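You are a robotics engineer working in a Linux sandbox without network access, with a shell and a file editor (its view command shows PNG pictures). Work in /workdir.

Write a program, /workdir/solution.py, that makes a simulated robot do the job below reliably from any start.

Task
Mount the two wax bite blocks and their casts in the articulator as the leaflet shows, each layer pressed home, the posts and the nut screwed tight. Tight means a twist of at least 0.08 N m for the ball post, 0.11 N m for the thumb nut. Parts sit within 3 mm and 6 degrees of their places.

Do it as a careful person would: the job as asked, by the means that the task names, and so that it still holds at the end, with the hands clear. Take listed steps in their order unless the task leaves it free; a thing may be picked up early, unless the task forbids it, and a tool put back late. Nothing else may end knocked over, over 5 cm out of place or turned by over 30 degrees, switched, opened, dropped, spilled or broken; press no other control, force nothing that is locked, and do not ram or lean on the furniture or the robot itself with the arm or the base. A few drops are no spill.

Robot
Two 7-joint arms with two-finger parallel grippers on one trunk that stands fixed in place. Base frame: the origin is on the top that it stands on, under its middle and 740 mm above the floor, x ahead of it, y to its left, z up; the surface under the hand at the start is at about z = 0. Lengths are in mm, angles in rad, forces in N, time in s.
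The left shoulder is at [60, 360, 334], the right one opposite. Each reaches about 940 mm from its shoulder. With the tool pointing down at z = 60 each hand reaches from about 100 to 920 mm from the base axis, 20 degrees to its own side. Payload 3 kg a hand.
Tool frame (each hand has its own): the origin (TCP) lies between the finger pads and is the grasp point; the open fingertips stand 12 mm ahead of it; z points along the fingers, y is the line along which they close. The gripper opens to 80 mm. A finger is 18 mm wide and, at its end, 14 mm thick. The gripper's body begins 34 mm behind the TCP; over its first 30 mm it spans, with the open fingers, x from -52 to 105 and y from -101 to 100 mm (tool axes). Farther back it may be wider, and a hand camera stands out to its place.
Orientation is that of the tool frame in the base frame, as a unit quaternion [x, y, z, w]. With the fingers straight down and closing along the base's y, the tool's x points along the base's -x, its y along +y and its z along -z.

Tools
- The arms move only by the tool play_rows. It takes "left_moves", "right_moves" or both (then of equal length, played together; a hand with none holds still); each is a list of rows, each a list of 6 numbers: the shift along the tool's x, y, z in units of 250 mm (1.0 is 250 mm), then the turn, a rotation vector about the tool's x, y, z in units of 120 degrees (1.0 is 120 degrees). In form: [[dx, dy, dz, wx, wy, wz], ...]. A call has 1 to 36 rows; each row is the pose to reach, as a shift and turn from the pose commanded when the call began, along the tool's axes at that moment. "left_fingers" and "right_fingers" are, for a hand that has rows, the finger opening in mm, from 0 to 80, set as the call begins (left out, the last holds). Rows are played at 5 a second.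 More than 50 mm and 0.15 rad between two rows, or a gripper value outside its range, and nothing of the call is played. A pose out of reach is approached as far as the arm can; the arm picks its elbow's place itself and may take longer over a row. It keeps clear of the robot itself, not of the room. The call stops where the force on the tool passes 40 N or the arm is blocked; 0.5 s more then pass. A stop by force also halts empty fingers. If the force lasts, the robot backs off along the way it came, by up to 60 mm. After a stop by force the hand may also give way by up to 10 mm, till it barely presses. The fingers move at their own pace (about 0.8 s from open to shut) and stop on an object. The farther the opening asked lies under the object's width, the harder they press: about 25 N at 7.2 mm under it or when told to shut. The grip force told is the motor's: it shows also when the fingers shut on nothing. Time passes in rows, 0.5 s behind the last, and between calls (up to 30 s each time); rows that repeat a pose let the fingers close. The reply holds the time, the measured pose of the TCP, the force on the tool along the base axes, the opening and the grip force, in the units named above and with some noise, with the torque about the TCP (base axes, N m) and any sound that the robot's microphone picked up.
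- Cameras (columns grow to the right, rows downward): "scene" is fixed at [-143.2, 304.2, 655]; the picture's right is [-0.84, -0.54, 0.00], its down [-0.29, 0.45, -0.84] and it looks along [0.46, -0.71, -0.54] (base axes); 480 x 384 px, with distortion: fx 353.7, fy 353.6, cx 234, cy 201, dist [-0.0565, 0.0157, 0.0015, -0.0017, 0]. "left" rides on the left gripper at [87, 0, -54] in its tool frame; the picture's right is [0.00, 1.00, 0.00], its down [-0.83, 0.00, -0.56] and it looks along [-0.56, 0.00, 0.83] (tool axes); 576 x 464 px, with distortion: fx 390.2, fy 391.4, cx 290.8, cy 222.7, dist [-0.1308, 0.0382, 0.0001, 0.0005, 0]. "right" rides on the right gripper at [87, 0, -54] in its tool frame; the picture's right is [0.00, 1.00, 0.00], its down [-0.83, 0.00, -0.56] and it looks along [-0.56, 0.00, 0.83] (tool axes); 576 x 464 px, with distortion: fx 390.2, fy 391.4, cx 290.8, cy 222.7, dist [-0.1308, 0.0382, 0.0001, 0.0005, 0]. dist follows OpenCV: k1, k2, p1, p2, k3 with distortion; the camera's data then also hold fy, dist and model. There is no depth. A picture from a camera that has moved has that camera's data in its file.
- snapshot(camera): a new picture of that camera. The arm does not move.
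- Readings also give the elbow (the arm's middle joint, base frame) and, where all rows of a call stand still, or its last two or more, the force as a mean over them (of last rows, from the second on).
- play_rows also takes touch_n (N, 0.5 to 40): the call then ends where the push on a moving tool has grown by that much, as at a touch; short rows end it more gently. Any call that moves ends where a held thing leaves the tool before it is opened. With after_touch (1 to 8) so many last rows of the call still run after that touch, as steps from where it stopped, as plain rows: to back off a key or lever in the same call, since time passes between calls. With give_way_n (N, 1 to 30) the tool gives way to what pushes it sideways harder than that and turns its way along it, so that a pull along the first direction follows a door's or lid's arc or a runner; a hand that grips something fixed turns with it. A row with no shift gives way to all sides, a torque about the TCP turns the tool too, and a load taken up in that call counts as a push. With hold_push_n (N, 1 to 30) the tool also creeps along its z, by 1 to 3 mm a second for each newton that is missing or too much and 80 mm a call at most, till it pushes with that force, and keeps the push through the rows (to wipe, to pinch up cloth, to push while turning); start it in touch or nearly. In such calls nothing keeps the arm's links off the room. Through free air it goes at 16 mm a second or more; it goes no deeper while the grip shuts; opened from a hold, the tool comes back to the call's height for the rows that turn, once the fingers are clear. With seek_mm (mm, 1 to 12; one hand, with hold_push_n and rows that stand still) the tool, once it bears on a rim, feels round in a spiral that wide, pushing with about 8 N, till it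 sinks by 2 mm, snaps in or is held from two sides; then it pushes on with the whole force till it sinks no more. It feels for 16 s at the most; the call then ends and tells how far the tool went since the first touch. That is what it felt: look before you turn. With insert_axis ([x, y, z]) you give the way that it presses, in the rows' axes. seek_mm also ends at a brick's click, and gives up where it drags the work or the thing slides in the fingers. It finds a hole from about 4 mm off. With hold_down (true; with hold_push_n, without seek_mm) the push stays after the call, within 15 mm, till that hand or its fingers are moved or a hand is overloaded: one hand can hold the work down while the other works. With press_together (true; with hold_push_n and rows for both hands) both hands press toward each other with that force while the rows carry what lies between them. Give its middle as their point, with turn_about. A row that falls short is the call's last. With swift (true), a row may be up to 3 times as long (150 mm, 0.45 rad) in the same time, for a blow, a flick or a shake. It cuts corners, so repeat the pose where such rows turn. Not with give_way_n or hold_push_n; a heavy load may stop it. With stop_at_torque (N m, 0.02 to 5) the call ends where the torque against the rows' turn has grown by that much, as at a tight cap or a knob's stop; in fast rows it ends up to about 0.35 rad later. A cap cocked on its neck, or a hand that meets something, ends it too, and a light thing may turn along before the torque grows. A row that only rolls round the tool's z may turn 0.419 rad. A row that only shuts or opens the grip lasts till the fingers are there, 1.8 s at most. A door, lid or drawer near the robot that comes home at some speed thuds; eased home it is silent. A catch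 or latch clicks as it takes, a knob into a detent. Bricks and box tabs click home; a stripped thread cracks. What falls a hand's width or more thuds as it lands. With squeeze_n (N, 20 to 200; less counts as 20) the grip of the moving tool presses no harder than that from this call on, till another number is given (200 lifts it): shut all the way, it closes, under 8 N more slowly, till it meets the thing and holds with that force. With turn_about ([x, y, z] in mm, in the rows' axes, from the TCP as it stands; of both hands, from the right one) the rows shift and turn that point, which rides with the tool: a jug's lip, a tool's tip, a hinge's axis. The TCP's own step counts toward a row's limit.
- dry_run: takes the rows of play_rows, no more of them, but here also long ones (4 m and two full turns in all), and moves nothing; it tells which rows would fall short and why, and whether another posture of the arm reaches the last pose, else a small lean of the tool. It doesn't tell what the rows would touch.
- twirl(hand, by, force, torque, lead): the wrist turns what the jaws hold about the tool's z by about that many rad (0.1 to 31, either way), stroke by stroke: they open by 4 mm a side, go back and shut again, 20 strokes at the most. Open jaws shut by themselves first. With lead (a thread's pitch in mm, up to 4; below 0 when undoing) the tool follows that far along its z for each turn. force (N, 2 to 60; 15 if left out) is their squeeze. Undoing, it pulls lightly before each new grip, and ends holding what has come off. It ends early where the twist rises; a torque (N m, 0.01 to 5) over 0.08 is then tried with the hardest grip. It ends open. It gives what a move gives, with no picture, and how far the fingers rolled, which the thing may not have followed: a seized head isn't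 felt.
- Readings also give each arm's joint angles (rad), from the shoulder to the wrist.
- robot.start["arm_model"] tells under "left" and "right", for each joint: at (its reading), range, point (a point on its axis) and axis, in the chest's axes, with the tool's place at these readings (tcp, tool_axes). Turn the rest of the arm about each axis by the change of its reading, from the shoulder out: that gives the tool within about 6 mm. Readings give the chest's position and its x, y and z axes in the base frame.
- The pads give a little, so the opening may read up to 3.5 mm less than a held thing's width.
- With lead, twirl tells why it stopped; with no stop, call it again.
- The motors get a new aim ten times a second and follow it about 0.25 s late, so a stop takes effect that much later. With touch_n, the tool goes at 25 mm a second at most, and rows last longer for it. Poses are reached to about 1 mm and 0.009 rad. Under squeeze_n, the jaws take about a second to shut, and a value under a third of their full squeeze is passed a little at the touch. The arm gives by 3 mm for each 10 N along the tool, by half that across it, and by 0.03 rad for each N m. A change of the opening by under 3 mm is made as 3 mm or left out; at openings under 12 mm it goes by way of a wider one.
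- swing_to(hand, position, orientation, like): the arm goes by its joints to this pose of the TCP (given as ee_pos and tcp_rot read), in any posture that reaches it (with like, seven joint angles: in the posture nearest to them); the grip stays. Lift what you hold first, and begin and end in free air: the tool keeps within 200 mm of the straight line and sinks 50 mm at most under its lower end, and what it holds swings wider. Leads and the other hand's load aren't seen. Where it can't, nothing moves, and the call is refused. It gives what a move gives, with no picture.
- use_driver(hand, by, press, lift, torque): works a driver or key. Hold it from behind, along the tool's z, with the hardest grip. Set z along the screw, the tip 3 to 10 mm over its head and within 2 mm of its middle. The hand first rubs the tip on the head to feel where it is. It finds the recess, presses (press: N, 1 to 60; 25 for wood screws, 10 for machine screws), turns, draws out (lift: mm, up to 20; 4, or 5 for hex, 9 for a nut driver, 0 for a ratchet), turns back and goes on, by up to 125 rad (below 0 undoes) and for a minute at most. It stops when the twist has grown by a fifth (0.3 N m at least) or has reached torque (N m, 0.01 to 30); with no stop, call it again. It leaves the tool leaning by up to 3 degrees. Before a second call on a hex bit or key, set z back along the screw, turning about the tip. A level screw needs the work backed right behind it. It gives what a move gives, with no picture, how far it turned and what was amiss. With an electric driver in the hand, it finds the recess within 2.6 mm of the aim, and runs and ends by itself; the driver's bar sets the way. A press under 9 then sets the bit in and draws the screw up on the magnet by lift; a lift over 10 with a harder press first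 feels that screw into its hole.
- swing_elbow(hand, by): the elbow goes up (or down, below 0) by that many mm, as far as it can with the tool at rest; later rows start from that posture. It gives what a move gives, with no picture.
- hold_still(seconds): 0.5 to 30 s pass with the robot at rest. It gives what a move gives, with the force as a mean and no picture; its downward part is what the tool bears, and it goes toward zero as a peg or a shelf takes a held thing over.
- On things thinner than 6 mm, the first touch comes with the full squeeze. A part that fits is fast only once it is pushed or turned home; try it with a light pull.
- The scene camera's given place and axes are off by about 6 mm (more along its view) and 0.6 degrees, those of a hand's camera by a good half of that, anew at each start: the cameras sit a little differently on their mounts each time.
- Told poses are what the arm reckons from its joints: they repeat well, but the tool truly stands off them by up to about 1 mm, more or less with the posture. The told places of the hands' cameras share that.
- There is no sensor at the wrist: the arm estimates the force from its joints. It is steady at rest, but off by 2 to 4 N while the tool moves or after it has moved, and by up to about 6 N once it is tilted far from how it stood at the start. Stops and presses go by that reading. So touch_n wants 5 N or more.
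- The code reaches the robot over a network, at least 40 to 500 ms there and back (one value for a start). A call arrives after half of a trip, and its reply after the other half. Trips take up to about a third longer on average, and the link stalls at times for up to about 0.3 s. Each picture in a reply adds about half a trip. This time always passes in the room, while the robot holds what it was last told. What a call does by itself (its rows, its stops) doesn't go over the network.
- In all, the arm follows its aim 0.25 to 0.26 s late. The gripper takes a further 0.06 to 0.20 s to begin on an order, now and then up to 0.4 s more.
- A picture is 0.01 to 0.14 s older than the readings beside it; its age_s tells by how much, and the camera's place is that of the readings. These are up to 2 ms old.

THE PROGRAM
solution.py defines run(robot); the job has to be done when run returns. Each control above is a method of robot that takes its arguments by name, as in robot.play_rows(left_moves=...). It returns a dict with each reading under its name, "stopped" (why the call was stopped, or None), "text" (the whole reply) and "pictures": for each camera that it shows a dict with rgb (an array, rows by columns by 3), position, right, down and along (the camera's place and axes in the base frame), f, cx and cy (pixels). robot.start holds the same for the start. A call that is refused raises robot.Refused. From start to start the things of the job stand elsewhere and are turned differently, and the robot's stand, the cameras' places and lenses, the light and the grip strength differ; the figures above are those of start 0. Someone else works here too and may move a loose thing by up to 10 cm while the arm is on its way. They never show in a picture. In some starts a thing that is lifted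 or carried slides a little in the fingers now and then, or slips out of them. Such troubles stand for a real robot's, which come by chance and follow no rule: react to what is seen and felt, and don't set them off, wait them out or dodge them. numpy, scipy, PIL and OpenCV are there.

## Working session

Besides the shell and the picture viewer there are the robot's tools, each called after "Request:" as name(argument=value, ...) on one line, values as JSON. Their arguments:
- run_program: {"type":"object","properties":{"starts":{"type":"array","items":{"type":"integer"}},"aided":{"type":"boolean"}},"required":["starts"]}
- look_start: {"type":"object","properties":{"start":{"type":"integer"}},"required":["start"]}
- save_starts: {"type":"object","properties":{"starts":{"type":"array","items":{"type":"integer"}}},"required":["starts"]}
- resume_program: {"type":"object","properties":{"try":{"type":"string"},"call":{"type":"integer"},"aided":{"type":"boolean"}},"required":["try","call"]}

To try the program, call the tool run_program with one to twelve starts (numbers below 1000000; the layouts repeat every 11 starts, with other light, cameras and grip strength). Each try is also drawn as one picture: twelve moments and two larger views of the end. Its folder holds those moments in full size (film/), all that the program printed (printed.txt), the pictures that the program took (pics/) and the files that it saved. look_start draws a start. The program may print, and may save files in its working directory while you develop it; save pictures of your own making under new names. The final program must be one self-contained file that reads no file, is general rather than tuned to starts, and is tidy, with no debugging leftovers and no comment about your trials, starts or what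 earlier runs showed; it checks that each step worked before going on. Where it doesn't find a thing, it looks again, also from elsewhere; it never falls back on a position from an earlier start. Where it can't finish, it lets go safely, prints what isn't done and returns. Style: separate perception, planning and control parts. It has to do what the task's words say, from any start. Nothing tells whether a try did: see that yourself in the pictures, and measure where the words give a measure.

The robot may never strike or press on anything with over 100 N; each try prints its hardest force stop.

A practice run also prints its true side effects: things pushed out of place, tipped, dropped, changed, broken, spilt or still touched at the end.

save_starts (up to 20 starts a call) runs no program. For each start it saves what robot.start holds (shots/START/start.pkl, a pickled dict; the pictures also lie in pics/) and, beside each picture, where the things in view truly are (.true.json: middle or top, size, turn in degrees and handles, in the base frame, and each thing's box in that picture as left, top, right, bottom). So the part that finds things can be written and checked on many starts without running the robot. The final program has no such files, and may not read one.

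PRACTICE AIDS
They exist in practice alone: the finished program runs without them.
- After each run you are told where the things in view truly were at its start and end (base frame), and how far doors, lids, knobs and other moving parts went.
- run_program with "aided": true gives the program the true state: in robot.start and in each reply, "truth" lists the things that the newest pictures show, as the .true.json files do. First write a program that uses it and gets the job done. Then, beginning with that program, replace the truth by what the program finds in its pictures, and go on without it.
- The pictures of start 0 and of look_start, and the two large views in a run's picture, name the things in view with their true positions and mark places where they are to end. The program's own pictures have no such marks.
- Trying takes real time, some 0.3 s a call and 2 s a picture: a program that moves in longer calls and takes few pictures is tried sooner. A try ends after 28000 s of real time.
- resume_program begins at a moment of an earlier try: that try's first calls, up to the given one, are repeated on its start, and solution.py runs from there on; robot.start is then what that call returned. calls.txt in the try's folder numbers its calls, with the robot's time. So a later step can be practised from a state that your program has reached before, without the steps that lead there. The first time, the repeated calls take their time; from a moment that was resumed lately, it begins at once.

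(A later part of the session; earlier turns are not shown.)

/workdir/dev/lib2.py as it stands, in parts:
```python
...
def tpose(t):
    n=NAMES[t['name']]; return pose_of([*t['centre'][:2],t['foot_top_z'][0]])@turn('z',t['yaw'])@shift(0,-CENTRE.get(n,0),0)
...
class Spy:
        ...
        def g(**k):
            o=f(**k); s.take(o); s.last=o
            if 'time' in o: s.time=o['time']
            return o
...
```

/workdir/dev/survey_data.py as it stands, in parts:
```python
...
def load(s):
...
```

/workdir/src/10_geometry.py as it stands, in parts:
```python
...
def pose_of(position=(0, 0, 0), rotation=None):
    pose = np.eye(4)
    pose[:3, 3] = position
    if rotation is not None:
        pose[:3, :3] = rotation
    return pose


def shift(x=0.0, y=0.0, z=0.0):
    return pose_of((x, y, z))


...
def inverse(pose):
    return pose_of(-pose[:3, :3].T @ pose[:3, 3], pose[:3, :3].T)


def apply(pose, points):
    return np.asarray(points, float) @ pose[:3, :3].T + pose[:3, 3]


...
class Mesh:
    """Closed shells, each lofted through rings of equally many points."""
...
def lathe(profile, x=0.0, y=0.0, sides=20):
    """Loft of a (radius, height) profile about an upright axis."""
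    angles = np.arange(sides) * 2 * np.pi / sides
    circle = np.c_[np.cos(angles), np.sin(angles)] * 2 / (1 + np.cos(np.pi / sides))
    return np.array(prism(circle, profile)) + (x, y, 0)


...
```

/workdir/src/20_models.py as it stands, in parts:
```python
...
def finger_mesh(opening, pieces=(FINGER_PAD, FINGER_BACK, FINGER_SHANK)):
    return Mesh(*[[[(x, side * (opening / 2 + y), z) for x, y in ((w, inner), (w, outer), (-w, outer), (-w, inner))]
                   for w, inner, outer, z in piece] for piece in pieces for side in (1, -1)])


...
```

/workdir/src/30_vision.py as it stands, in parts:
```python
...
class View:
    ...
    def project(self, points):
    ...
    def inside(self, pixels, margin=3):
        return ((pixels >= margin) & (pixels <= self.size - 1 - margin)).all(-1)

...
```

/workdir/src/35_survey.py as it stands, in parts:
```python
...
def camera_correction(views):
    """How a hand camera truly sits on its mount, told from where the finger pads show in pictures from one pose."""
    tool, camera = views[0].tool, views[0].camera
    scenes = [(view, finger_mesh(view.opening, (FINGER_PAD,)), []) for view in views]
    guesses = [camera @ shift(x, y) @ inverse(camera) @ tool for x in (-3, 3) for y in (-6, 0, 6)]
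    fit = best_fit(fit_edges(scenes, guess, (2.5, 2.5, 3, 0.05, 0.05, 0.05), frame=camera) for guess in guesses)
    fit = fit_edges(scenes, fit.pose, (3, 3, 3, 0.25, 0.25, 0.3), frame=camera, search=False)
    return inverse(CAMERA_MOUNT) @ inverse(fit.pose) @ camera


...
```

View /tmp/a.png

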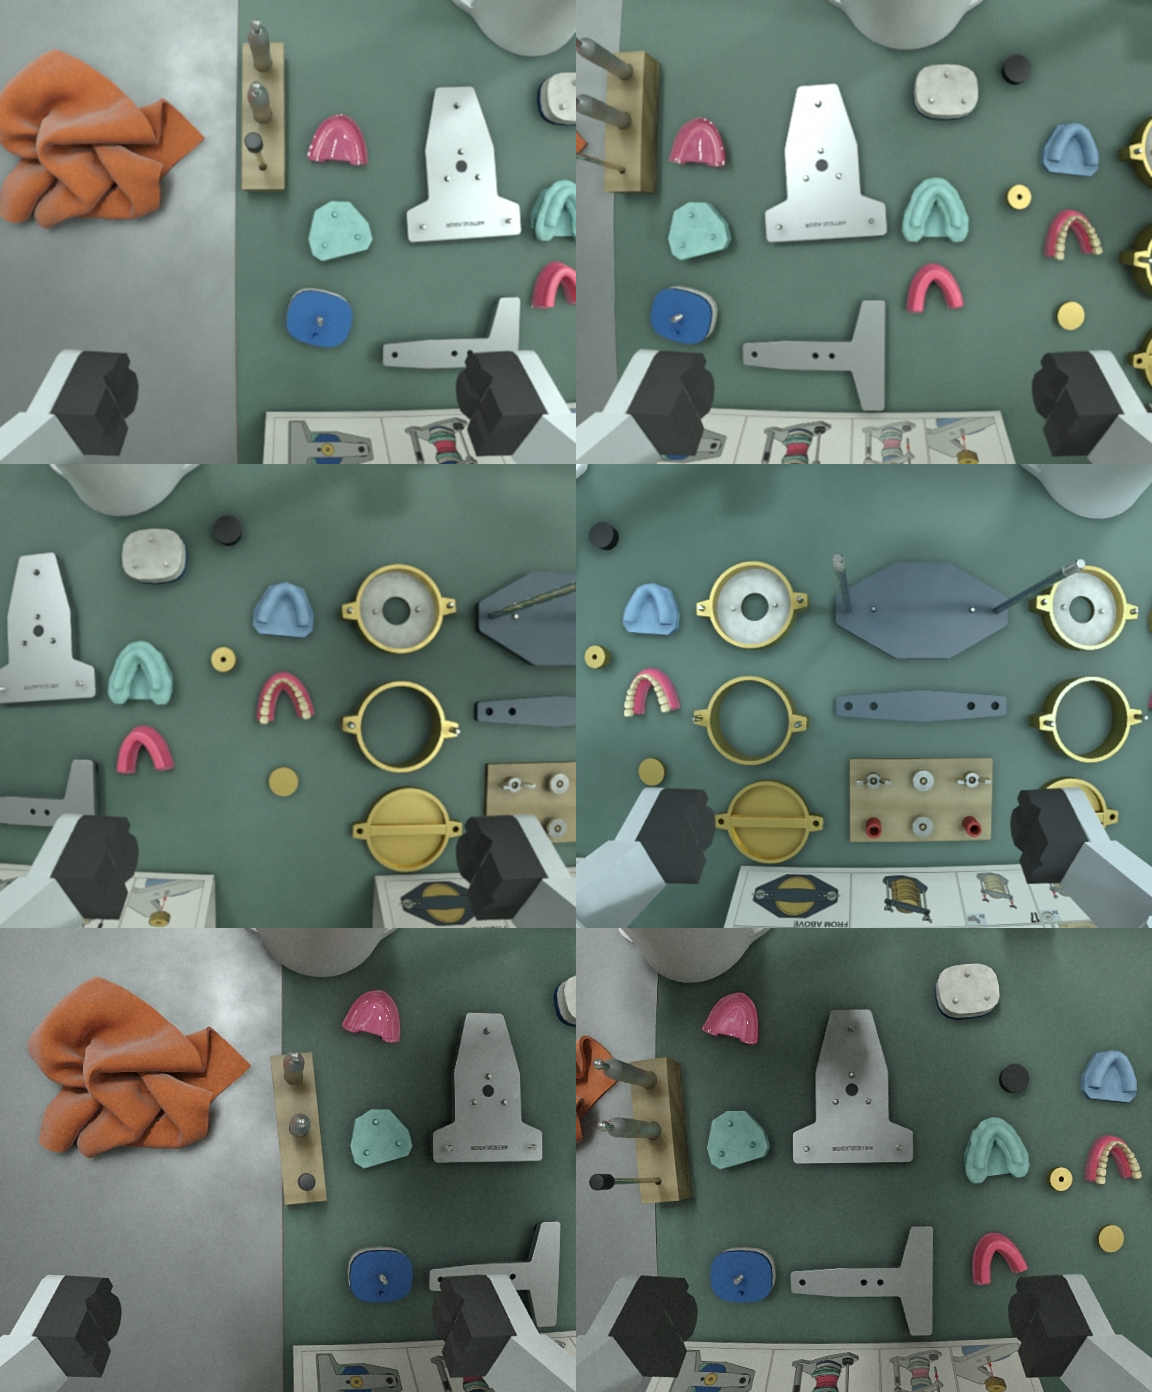

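```bash
cd /workdir && python3 - <<'EOF'
p='src/35_survey.py'; s=open(p).read()
s=s.replace('''    guesses = [camera @ shift(x, y) @ inverse(camera) @ tool for x in (-3, 3) for y in (-6, 0, 6)]
''','''    offsets = itertools.product((-5, 0, 5), (-9, -3, 3, 9), (-8, 0, 8))
    guesses = [camera @ shift(*offset) @ inverse(camera) @ tool for offset in offsets]
''').replace("(2.5, 2.5, 3, 0.05","(2, 2, 3, 0.05")
open(p,'w').write(s)
EOF
rm runs/031*/cal2.pkl; python3 dev/survey_data.py | head -11; python3 - <<'EOF'
import sys; sys.path.insert(0,'/workdir/dev')
from survey_data import *
for s in range(11,22):
    V,T,c=load(s)
    if s==11: print(V[0].focal,V[0].centre,V[0].lens,V[3].focal,V[3].centre,V[3].lens)
    for t in T:
        if s<13 and ('clamp' in t['name'] or 'press' in t['name']): print(t['name'],t['centre'],t.get('size'))
EOF
```

```text
11 0.67 [ 0.7  3.8  4.  -0.1  0.2 -0.1] 0.62 [-1.3 -0.2 12.6  0.  -0.1 -0. ] 3.7
12 0.7 [ 3.5  2.  -4.3  0.1  0.1  0.3] 0.69 [ 2.4  3.8 -7.8  0.   0.1 -0. ] 3.9
13 0.65 [ 2.4 -2.3  1.3  0.  -0.1 -0.4] 0.71 [3.9 0.1 9.9 0.1 0.1 0.3] 3.8
14 0.6 [ 4.9 -2.1 -2.1  0.1  0.   0.3] 0.68 [ 0.2 -3.3 -1.   0.1 -0.3  0.2] 4.3
15 0.67 [-2.  -1.1  1.3  0.2  0.   0.5] 0.66 [ 1.  -2.1 -0.3 -0.1  0.1 -0.3] 4.2
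16 0.66 [1.1 2.8 2.6 0.1 0.2 0. ] 0.7 [ 2.3 -1.6 -1.1 -0.   0.2 -0.2] 4.3
17 0.66 [-0.1 -0.1  3.4 -0.3  0.1 -0.1] 0.64 [ 0.8 -2.8  0.3  0.  -0.2  0. ] 3.9
18 0.69 [ 2.3 -1.3 -2.1  0.1  0.1 -0.2] 0.7 [-3.5  0.6  5.4  0.1  0.1  0.1] 4.8
19 0.67 [-0.9  1.8  1.4  0.1 -0.2 -0.1] 0.65 [-1.6 -1.8 -3.  -0.1  0.2 -0.4] 4.9
20 0.67 [-0.4 -5.2 -1.7  0.   0.  -0. ] 0.69 [ 2.   1.6 -2.2  0.  -0.1 -0.1] 4.7
21 0.67 [ 2.9  0.5 -0.6 -0.1  0.  -0.2] 0.68 [ 3.4 -1.   4.8  0.   0.3 -0. ] 5.6
[390.2 391.4] [290.8 222.7] [-0.1  0.   0.   0.   0. ] [390.2 391.4] [290.8 222.7] [-0.1  0.   0.   0.   0. ]
clamp spring [491.0, 90.0, 21.0] [17.0, 17.0, 25.0]
clamp spring [491.0, 390.0, 21.0] [17.0, 17.0, 25.0]
```

```bash
cd /workdir && sed -i 's/(-9, -3, 3, 9), (-8, 0, 8))/(-9, -3, 3, 9), (-10, 0, 10))/; s/(2, 2, 3, 0.05/(2, 2, 4, 0.05/; s/(3, 3, 3, 0.25/(3, 3, 5, 0.25/' src/35_survey.py && cat > /tmp/col.py <<'EOF'
import sys; sys.path.insert(0,'/workdir/dev')
from survey_data import *
def sil(v,m,p):
    im=np.zeros(v.rgb.shape[:2],np.uint8); px=v.project(apply(p,m.points))
    for f in np.rint(px[m.faces]).astype(np.int32): cv2.fillConvexPoly(im,f,1)
    return im
S={}
for s in range(11,22):
    V,T,c=load(s)
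    for v in V[6:]:
        lg=np.log(cv2.GaussianBlur(v.rgb,(0,0),1)+6); f=np.dstack([lg[...,0]-lg[...,1],lg[...,2]-lg[...,1],lg.mean(-1)])
        fg=sil(v,finger_mesh(80),v.tool)>0
        green=(f[...,0]<-0.12)&(f[...,1]<0.1)&~fg
        if green.mean()<0.05: continue
        mat=np.median(f[green],0); S.setdefault('MAT',[]).append(np.r_[mat,f[green].std(0)]); g=f-mat
        S.setdefault('shank',[]).append(np.r_[np.median(g[cv2.erode(sil(v,finger_mesh(80,(FINGER_SHANK,)),v.tool),np.ones((9,9)))>0],0),0,0,0])
        for t in T:
            n=NAMES.get(t['name'],t['name'])
            if n in MESHES: P=tpose(t); m=MESHES[n]
            elif 'size' in t and n!='leaflet' and t['size'][2]<30: P=pose_of([*t['centre'][:2],0]); m=Mesh(lathe([(min(t['size'][:2])/2*.8,0),(min(t['size'][:2])/2*.8,t['size'][2])]))
            else: continue
            if not v.inside(v.project(apply(P,m.points))).all(): continue
            k=sil(v,m,P)
            if (k&fg).any(): continue
            k=cv2.erode(k,np.ones((5,5)))>0
            if k.sum()>20: S.setdefault(n,[]).append(np.r_[np.median(g[k],0),g[k].std(0)])
for k,a in S.items(): a=np.array(a); print(f'{k:22s}',len(a),'mean',a[:,:3].mean(0),'min',a[:,:3].min(0),'max',a[:,:3].max(0),'in',a[:,3:].mean(0))
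EOF
python3 /tmp/col.py
```

```text
MAT                    66 mean [-0.2 -0.1  4.6] min [-0.3 -0.2  4.1] max [-0.1 -0.1  4.9] in [0.  0.  0.2]
shank                  66 mean [0.2 0.1 0.6] min [0.1 0.1 0.3] max [0.2 0.1 1. ] in [0. 0. 0.]
base                   38 mean [0.2 0.1 0.6] min [0.2 0.1 0.4] max [0.2 0.1 0.8] in [0.  0.  0.2]
incisal pin            25 mean [ 0.2  0.1 -0.1] min [ 0.2 -0.1 -0.5] max [0.2 0.1 0.2] in [0.1 0.1 0.3]
palate block           34 mean [0.8 0.3 0.3] min [0.7 0.3 0.2] max [0.9 0.4 0.4] in [0.1 0.  0.1]
keyed cast             30 mean [-0.1  0.1  0.5] min [-0.1  0.   0.4] max [-0.1  0.1  0.7] in [0.  0.  0.1]
blue plate             23 mean [-0.3  0.5 -0. ] min [-0.3  0.5 -0.2] max [-0.2  0.5  0.1] in [0.1 0.1 0.1]
post                   60 mean [ 0.2 -0.   0. ] min [ 0.1 -0.1 -0.2] max [0.3 0.1 0.3] in [0.1 0.1 0.2]
rack                   35 mean [ 0.3 -0.2  0.2] min [ 0.2 -0.2 -0.1] max [ 0.3 -0.1  0.5] in [0.  0.1 0.3]
top arm                19 mean [0.2 0.1 0.3] min [0.2 0.1 0.2] max [0.2 0.1 0.4] in [0.  0.  0.1]
white plate            35 mean [0.2 0.1 0.7] min [0.2 0.  0.5] max [0.2 0.1 0.8] in [0.  0.  0.2]
horseshoe cast         33 mean [-0.1  0.1  0.4] min [-0.1  0.   0.3] max [-0.1  0.1  0.5] in [0.  0.  0.2]
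horseshoe block        26 mean [1.  0.3 0.1] min [ 0.9  0.3 -0.2] max [1.  0.3 0.3] in [0.1 0.  0.2]
incisal table          43 mean [ 0.2  0.1 -0.3] min [ 0.1  0.1 -0.6] max [ 0.2  0.1 -0.1] in [0.  0.  0.2]
thumb nut              43 mean [ 0.3 -0.4  0.4] min [ 0.2 -0.5 -0.1] max [ 0.3 -0.2  0.8] in [0.  0.1 0.3]
waxed lower denture    44 mean [0.4 0.  0. ] min [ 0.4 -0.  -0.1] max [0.5 0.  0.2] in [0.3 0.1 0.3]
knock-out disc         44 mean [ 0.3 -0.4  0.4] min [ 0.3 -0.5  0. ] max [ 0.3 -0.4  0.7] in [0. 0. 0.]
wing nut               28 mean [ 0.2 -0.  -0. ] min [ 0.2 -0.1 -0.4] max [0.2 0.  0.3] in [0.  0.1 0.2]
thick washer           12 mean [ 0.2 -0.1  0. ] min [ 0.2 -0.2 -0.3] max [0.3 0.  0.4] in [0.  0.1 0.3]
flask lid              3 mean [ 0.3 -0.5  0.1] min [ 0.3 -0.5  0.1] max [ 0.3 -0.5  0.2] in [0.  0.  0.1]
clamp spring           19 mean [ 1.  -0.  -0.6] min [ 0.9 -0.1 -0.7] max [ 1.1  0.  -0.4] in [0.2 0.1 0.4]
blue stone cast        32 mean [-0.   0.3  0.4] min [-0.   0.2  0.3] max [-0.   0.3  0.5] in [0.  0.  0.1]
```

```bash
cd /workdir && sed -i 's/^for k,a in S.items/np.set_printoptions(precision=2)\nfor k,a in S.items/' /tmp/col.py && python3 /tmp/col.py | cut -c1-150 | grep -v -e wing -e washer -e clamp -e lid
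```

```text
MAT                    66 mean [-0.18 -0.12  4.55] min [-0.28 -0.2   4.14] max [-0.13 -0.05  4.85] in [0.03 0.03 0.19]
shank                  66 mean [0.15 0.09 0.57] min [0.13 0.07 0.28] max [0.17 0.12 0.95] in [0. 0. 0.]
base                   38 mean [0.16 0.09 0.58] min [0.15 0.08 0.4 ] max [0.18 0.11 0.82] in [0.01 0.01 0.17]
incisal pin            25 mean [ 0.17  0.06 -0.14] min [ 0.15 -0.07 -0.46] max [0.23 0.1  0.21] in [0.05 0.1  0.34]
palate block           34 mean [0.8  0.33 0.31] min [0.74 0.28 0.18] max [0.86 0.35 0.44] in [0.08 0.04 0.12]
keyed cast             30 mean [-0.08  0.05  0.49] min [-0.1   0.04  0.36] max [-0.05  0.07  0.7 ] in [0.01 0.01 0.08]
blue plate             23 mean [-0.29  0.51 -0.03] min [-0.34  0.45 -0.15] max [-0.24  0.53  0.1 ] in [0.09 0.08 0.09]
post                   60 mean [ 0.19 -0.01  0.03] min [ 0.12 -0.1  -0.19] max [0.28 0.05 0.32] in [0.06 0.08 0.18]
rack                   35 mean [ 0.26 -0.15  0.22] min [ 0.24 -0.2  -0.06] max [ 0.28 -0.09  0.48] in [0.04 0.06 0.26]
top arm                19 mean [0.16 0.07 0.31] min [0.15 0.06 0.23] max [0.18 0.08 0.42] in [0.01 0.01 0.14]
white plate            35 mean [0.18 0.05 0.68] min [0.17 0.03 0.52] max [0.19 0.07 0.8 ] in [0.02 0.01 0.22]
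horseshoe cast         33 mean [-0.09  0.05  0.42] min [-0.1   0.04  0.33] max [-0.08  0.06  0.5 ] in [0.03 0.01 0.15]
horseshoe block        26 mean [0.98 0.32 0.12] min [ 0.91  0.29 -0.18] max [1.04 0.34 0.26] in [0.09 0.03 0.16]
incisal table          43 mean [ 0.16  0.09 -0.33] min [ 0.14  0.07 -0.64] max [ 0.18  0.11 -0.06] in [0.03 0.02 0.18]
thumb nut              43 mean [ 0.29 -0.38  0.45] min [ 0.16 -0.49 -0.13] max [ 0.32 -0.21  0.82] in [0.03 0.07 0.31]
waxed lower denture    44 mean [0.41 0.01 0.03] min [ 0.36 -0.01 -0.11] max [0.51 0.04 0.24] in [0.32 0.14 0.28]
knock-out disc         44 mean [ 0.3  -0.43  0.36] min [ 0.28 -0.5   0.  ] max [ 0.33 -0.35  0.73] in [0.   0.01 0.03]
blue stone cast        32 mean [-0.03  0.25  0.43] min [-0.04  0.23  0.34] max [-0.02  0.27  0.52] in [0.02 0.02 0.13]
```

```bash
cd /workdir; ls; ls src dev; wc -l src/*.py dev/*.py; cat src/10_geometry.py src/20_models.py
```

```text
dev
pics
runs
shots
solution.py
src
start0
dev:
__pycache__
ba.py
core.py
data.py
e1.py
e2.py
e3.py
e4.py
e5.py
e6.py
feas.py
finger.pkl
hand.py
kin.py
layouts.py
lib0.py
lib1.py
lib2.py
rig.py
shapes.pkl
shapes.py
sheet.py
show.py
survey_data.py

src:
10_geometry.py
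20_models.py
25_parts.py
30_vision.py
35_survey.py
40_planning.py
50_control.py
60_job.py
   166 src/10_geometry.py
    96 src/20_models.py
    85 src/25_parts.py
   195 src/30_vision.py
    58 src/35_survey.py
   404 src/40_planning.py
   126 src/50_control.py
   188 src/60_job.py
    48 dev/ba.py
     3 dev/core.py
    35 dev/data.py
    17 dev/e1.py
    33 dev/e2.py
    78 dev/e3.py
    82 dev/e4.py
    30 dev/e5.py
    26 dev/e6.py
    37 dev/feas.py
    18 dev/hand.py
    45 dev/kin.py
    11 dev/layouts.py
    36 dev/lib0.py
    36 dev/lib1.py
   106 dev/lib2.py
   111 dev/rig.py
   120 dev/shapes.py
    12 dev/sheet.py
    20 dev/show.py
    22 dev/survey_data.py
  2244 total
import functools
import itertools
import re
from dataclasses import dataclass, field, replace

import cv2
import numpy as np
from scipy.interpolate import CubicSpline
from scipy.ndimage import gaussian_filter1d, maximum_filter1d
from scipy.spatial.distance import cdist
from scipy.spatial.transform import Rotation


# ----------------------------------------------------------------------------------------------
# Geometry. Poses are 4 x 4 matrices, lengths are in mm, angles in degrees unless said otherwise.
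# ----------------------------------------------------------------------------------------------

def pose_of(position=(0, 0, 0), rotation=None):
    pose = np.eye(4)
    pose[:3, 3] = position
    if rotation is not None:
        pose[:3, :3] = rotation
    return pose


def shift(x=0.0, y=0.0, z=0.0):
    return pose_of((x, y, z))


def spin(vector):
    """Rotation matrix of a rotation vector in rad."""
    return cv2.Rodrigues(np.asarray(vector, float))[0]


def spin_of(rotation):
    return Rotation.from_matrix(rotation[:3, :3]).as_rotvec()


def turn(axis, degrees):
    return pose_of(rotation=spin(np.eye(3)["xyz".index(axis)] * np.radians(degrees)))


def inverse(pose):
    return pose_of(-pose[:3, :3].T @ pose[:3, 3], pose[:3, :3].T)


def apply(pose, points):
    return np.asarray(points, float) @ pose[:3, :3].T + pose[:3, 3]


def yaw_of(pose):
    return np.degrees(np.arctan2(pose[1, 0] - pose[0, 1], pose[0, 0] + pose[1, 1]))


def lean_of(pose):
    return np.degrees(np.arccos(np.clip(pose[2, 2], -1, 1)))


def level(pose):
    return pose_of(pose[:3, 3]) @ turn("z", yaw_of(pose))


def at_height(pose, z):
    return pose_of((pose[0, 3], pose[1, 3], z), pose[:3, :3])


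def wrap(degrees):
    return (degrees + 180) % 360 - 180


def unit(vectors):
    return vectors / np.maximum(np.linalg.norm(vectors, axis=-1, keepdims=True), 1e-9)


def distance(a, b):
    return float(np.linalg.norm(a[:3, 3] - b[:3, 3]))


def angle(a, b):
    return float(np.degrees(np.linalg.norm(spin_of(inverse(a) @ b))))


def between(a, b, share):
    rotation = a[:3, :3] @ spin(spin_of(inverse(a) @ b) * share)
    return pose_of(a[:3, 3] + share * (b[:3, 3] - a[:3, 3]), rotation)


class Mesh:
    """Closed shells, each lofted through rings of equally many points."""

    CREASE = np.cos(np.radians(55))

    def __init__(self, *lofts):
        self.lofts = [np.asarray(loft, float) for loft in lofts]
        points, faces, count = [], [], 0
        for loft in self.lofts:
            shell_points, shell_faces = self._shell(loft)
            points.append(shell_points)
            faces.append(shell_faces + count)
            count += len(shell_points)
        self.points, self.faces = np.vstack(points), np.vstack(faces)
        a, b, c = self.points[self.faces].transpose(1, 0, 2)
        self.normals = unit(np.cross(b - a, c - a))
        sides = np.sort(self.faces[:, [0, 1, 1, 2, 2, 0]].reshape(-1, 2), axis=1)
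        order = np.lexsort(sides.T)
        self.edges, self.edge_faces = sides[order[::2]], (order // 3).reshape(-1, 2)
        first, second = self.normals[self.edge_faces].transpose(1, 0, 2)
        self.creases = (first * second).sum(1) < self.CREASE

    @staticmethod
    def _shell(loft):
        rings, size = loft.shape[:2]
        points = np.vstack([loft.reshape(-1, 3), loft[0].mean(0), loft[-1].mean(0)])
        here, beside = np.arange(size), (np.arange(size) + 1) % size
        last, hub = (rings - 1) * size, np.full(size, rings * size)
        faces = [np.c_[beside, here, hub], np.c_[last + here, last + beside, hub + 1]]
        for start in range(0, last, size):
            faces += [np.c_[here, beside, beside + size] + start, np.c_[here, beside + size, here + size] + start]
        faces = np.vstack(faces)
        return points, faces if np.linalg.det(points[faces]).sum() > 0 else faces[:, ::-1]


def mirrored(half):
    """Outline from its half at x >= 0."""
    half = np.asarray(half, float)
    return np.vstack([half, (half[half[:, 0] > 0] * (-1, 1))[::-1]])


def rounded(outline, radius):
    """Outline with its corners replaced by curves that begin so far from them."""
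    back, ahead = (unit(np.roll(outline, step, 0) - outline) * radius for step in (1, -1))
    curves = [outline + back * (1 - s) ** 2 + ahead * s ** 2 for s in (0, 0.33, 0.67, 1)]
    return np.stack(curves, 1).reshape(-1, 2)


def prism(outline, levels):
    """Loft of an outline through (scale, height) levels."""
    return [np.c_[outline * scale, np.full(len(outline), z)] for scale, z in levels]


def slab(outline, bottom, top, hub):
    """Loft of a flat plate whose outline is star-shaped about the hub."""
    return np.array(prism(outline - hub, [(1e-3, bottom), (1, bottom), (1, top), (1e-3, top)])) + (*hub, 0)


def lathe(profile, x=0.0, y=0.0, sides=20):
    """Loft of a (radius, height) profile about an upright axis."""
    angles = np.arange(sides) * 2 * np.pi / sides
    circle = np.c_[np.cos(angles), np.sin(angles)] * 2 / (1 + np.cos(np.pi / sides))
    return np.array(prism(circle, profile)) + (x, y, 0)


def block(x, y, z):
    return prism(np.array([(x[0], y[0]), (x[1], y[0]), (x[1], y[1]), (x[0], y[1])]), [(1, z[0]), (1, z[1])])


def sweep(half_arch, section, end=1.0, stations=21, swell=0.0):
    """Loft of an (outward, height) section along an arch; swell moves its outer half out at each station."""
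    half = np.asarray(half_arch, float)
    curve = CubicSpline(np.linspace(-1, 1, 2 * len(half) - 1), np.vstack([(half[:0:-1] * (-1, 1)), half]))
    along = np.linspace(-end, end, stations)
    outward = unit(curve(along, 1)[:, ::-1] * (1, -1))
    offset, height = np.asarray(section, float).T
    offset = offset + np.outer(np.broadcast_to(swell, stations), offset > 0)
    plan = curve(along)[:, None] + outward[:, None] * offset[..., None]
    return np.dstack([plan, np.tile(height, (stations, 1))])


# ----------------------------------------------------------------------------------------------
# The kit. In a part's frame x runs across, y to the rear and z up from where the part rests.
# ----------------------------------------------------------------------------------------------

KEYS = ((18, 13), (-18, 13), (0, -16))
STUDS = ((50, 64), (-50, 64))
PEG = (0, -68)
PLATE_OUTLINE = mirrored([(0, -29), (15.3, -27.9), (24.1, -24.9), (30.1, -19.9), (33.7, -12.8), (34.9, 0),
                          (33.7, 12.8), (30.1, 19.9), (24.1, 24.9), (15.3, 27.9), (0, 29)])
CAST_OUTLINE = mirrored([(0, -30.4), (19, -24.9), (33, 2), (33, 20), (25, 28.5)])
CAST_ARCH = [(0, -22), (8.5, -18.4), (15, -9.6), (19.6, 1), (22, 11), (23.5, 23.5)]
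WAX_ARCH = [(0, -15.2), (7.6, -12), (14.3, -4.6), (18.7, 5.3), (21.6, 15.5), (23.5, 27.4)]


def keys(z, places=KEYS):
    return [lathe([(3.5, z), (3.2, z + 2.5), (2, z + 5)], x, y, 10) for x, y in places]


def spot(radius, z, x=0, y=0):
    return lathe([(radius, z), (radius, z + 0.05)], x, y, 12)


def heel(side):
    angles = np.arange(8) * np.pi / 4
    return [np.c_[side * (x + half_width * np.cos(angles)), np.full(8, y), z + half_height * np.sin(angles)]
            for x, half_width, y, z, half_height in ((23.1, 13.2, 21, 15.1, 7.6), (23.8, 9.9, 29, 14.6, 4.9),
                                                     (24.2, 5.5, 33.6, 11.6, 5.5))]


MESHES = {
    "base": Mesh(
        slab(rounded(mirrored([(22, -90), (40, -20), (40, 35), (66, 46), (66, 80)]), 4), 3.5, 13, (0, 60)),
        spot(6.8, 13), *keys(13), lathe([(3.9, 13), (3.6, 16), (2.2, 19)], *PEG, 10),
        *[lathe([(3, 13), (3, 21.5), (2, 22.5)], x, y, 10) for x, y in STUDS]),
    "white plate": Mesh(prism(PLATE_OUTLINE, [(1, 0), (1, 6.5), (0.93, 13.5), (0.99, 19), (0.985, 20)]), *keys(20)),
    "horseshoe cast": Mesh(
        prism(CAST_OUTLINE, [(1, 0), (1, 6.8)]), heel(1), heel(-1),
        sweep(CAST_ARCH, [(8.2, 6.6), (12.8, 14.9), (12.1, 17.6), (-7.9, 19.8), (-12.2, 15), (-8.1, 6.7)]),
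        sweep(CAST_ARCH, [(6.4, 19.4), (4.8, 24.9), (3, 26.4), (-3.8, 26.4), (-4.3, 25.3), (-7.7, 19.6)], 0.9, 17)),
    "horseshoe block": Mesh(
        sweep(WAX_ARCH, [(9.3, 0.9), (8.3, 5.8), (-7.9, 6.5), (-9.6, 1.2)]),
        sweep(WAX_ARCH, [(8.2, 5.8), (5.7, 13), (5.9, 17), (4.4, 20.2), (-5, 20.2), (-6.4, 17), (-6, 12), (-8, 5.8)], 0.93)),
    "palate block": Mesh(
        sweep(WAX_ARCH, [(9.3, 18.4), (7, 13.8), (-6.1, 10.1), (-9.5, 18)]),
        sweep(WAX_ARCH, [(6.7, 13.8), (4.9, 2), (4.2, 0), (-4.6, 0), (-6.4, 2.3), (-6.6, 11.4)], 0.94),
        [np.c_[np.array([15.1, 6.3, -6.3, -15.1]) * scale, np.full(4, y), [17.5, 18.3, 18.3, 17.5]]
         for scale, y in ((0.3, -8), (1, 26))]),
    "keyed cast": Mesh(
        prism(CAST_OUTLINE, [(1, 8.8), (1, 21.3)]), *keys(21.3),
        sweep([(0, -20), (7, -17.5), (13, -11), (17.5, -2), (20.5, 9), (22, 21)],
              [(6.5, 8.8), (4.5, 2), (0, 0), (-4.5, 2), (-6.5, 8.8)], 1, 11)),
    "blue plate": Mesh(
        prism(PLATE_OUTLINE, [(0.99, 0), (1, 1.5), (1, 6.5), (0.91, 10), (0.99, 14.8)]),
        prism(PLATE_OUTLINE, [(1, 14.8), (1, 20.2)]), *keys(20.2, [(0, 18)]),
        lathe([(3, 20.2), (3, 36), (2, 37)], sides=10)),
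    "post": Mesh(lathe([(9, 0), (9, 66), (9.4, 66.5), (9.4, 93), (3, 101), (3, 107), (4.3, 108.5), (5, 111),
                        (4.3, 113.5), (2.5, 115.3), (0.5, 116)])),
    "incisal table": Mesh(lathe([(14.7, 0), (14.5, 9.5), (16, 9.6), (16, 13)], sides=28)),
    "top arm": Mesh(
        slab(rounded(mirrored([(12, -81), (16, -30), (16, 40), (62, 52), (62, 76)]), 3), 9.2, 17, (0, 60)),
        *[spot(3.4, 17, 0, y) for y in (0, 18, PEG[1])], lathe([(8.8, 0), (8.8, 9.2)], *PEG, 12),
        *[lathe([(10.2, 0), (10.2, 9.2)], x, y, 12) for x, y in STUDS]),
    "thumb nut": Mesh(lathe([(8, 0), (8, 4), (13.1, 4.1), (13.1, 14.8)], sides=24), spot(3.2, 14.8)),
    "incisal pin": Mesh(lathe([(0.8, 0), (2.9, 5), (2.9, 113), (7, 113.1), (7, 127)], sides=14)),
    "rack": Mesh(block((-22, 22), (-78, 78), (0, 34))),
}


# ----------------------------------------------------------------------------------------------
# The hand, in the tool frame
# ----------------------------------------------------------------------------------------------

DOWN = turn("y", 180)
PAD_CENTRE = 3.0
HAND_BOXES = np.array([
    ((-19, -100, -60), (19, 100, -35)), ((-25, -102, -112), (25, 102, -60)), ((-31, -45, -112), (31, 45, -60)),
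    ((-52, -19, -84), (0, 19, -45)), ((0, -8, -100), (55, 8, -78)), ((55, -8, -90), (80, 8, -66)),
    ((76, -18, -84), (105, 18, -47)), ((100, -18, -76), (114, 18, -58)),
    ((-47, -30, -190), (47, 30, -110)), ((-33, -47, -190), (33, 47, -110)),
    ((-38, -93, -162), (38, 0, -112)), ((-6, 0, -127), (6, 104, -110))], float)
FINGER_PAD = ((8.7, 0.1, 9.6, -5.6), (8.5, 0.2, 9.6, 9.7), (5.8, 0.2, 10.2, 11.9))
FINGER_BACK = ((8.8, 9.6, 14.4, -5.8), (8.7, 9.5, 14.3, 8.5), (7.3, 9.8, 14.5, 10.8))
FINGER_SHANK = ((10, 23, 33, -34), (9.2, 8.2, 15.5, -5.9))


def finger_mesh(opening, pieces=(FINGER_PAD, FINGER_BACK, FINGER_SHANK)):
    return Mesh(*[[[(x, side * (opening / 2 + y), z) for x, y in ((w, inner), (w, outer), (-w, outer), (-w, inner))]
                   for w, inner, outer, z in piece] for piece in pieces for side in (1, -1)])


def finger_boxes(opening):
    one = np.array([((-9, 0, -6), (9, 14.5, 12)), ((-10, 8, -20), (10, 24, -6)), ((-10, 16, -34), (10, 33, -20))])
    one = one + (0, opening / 2, 0)
    return np.vstack([one, np.sort(one * (1, -1, 1), axis=1)])
```

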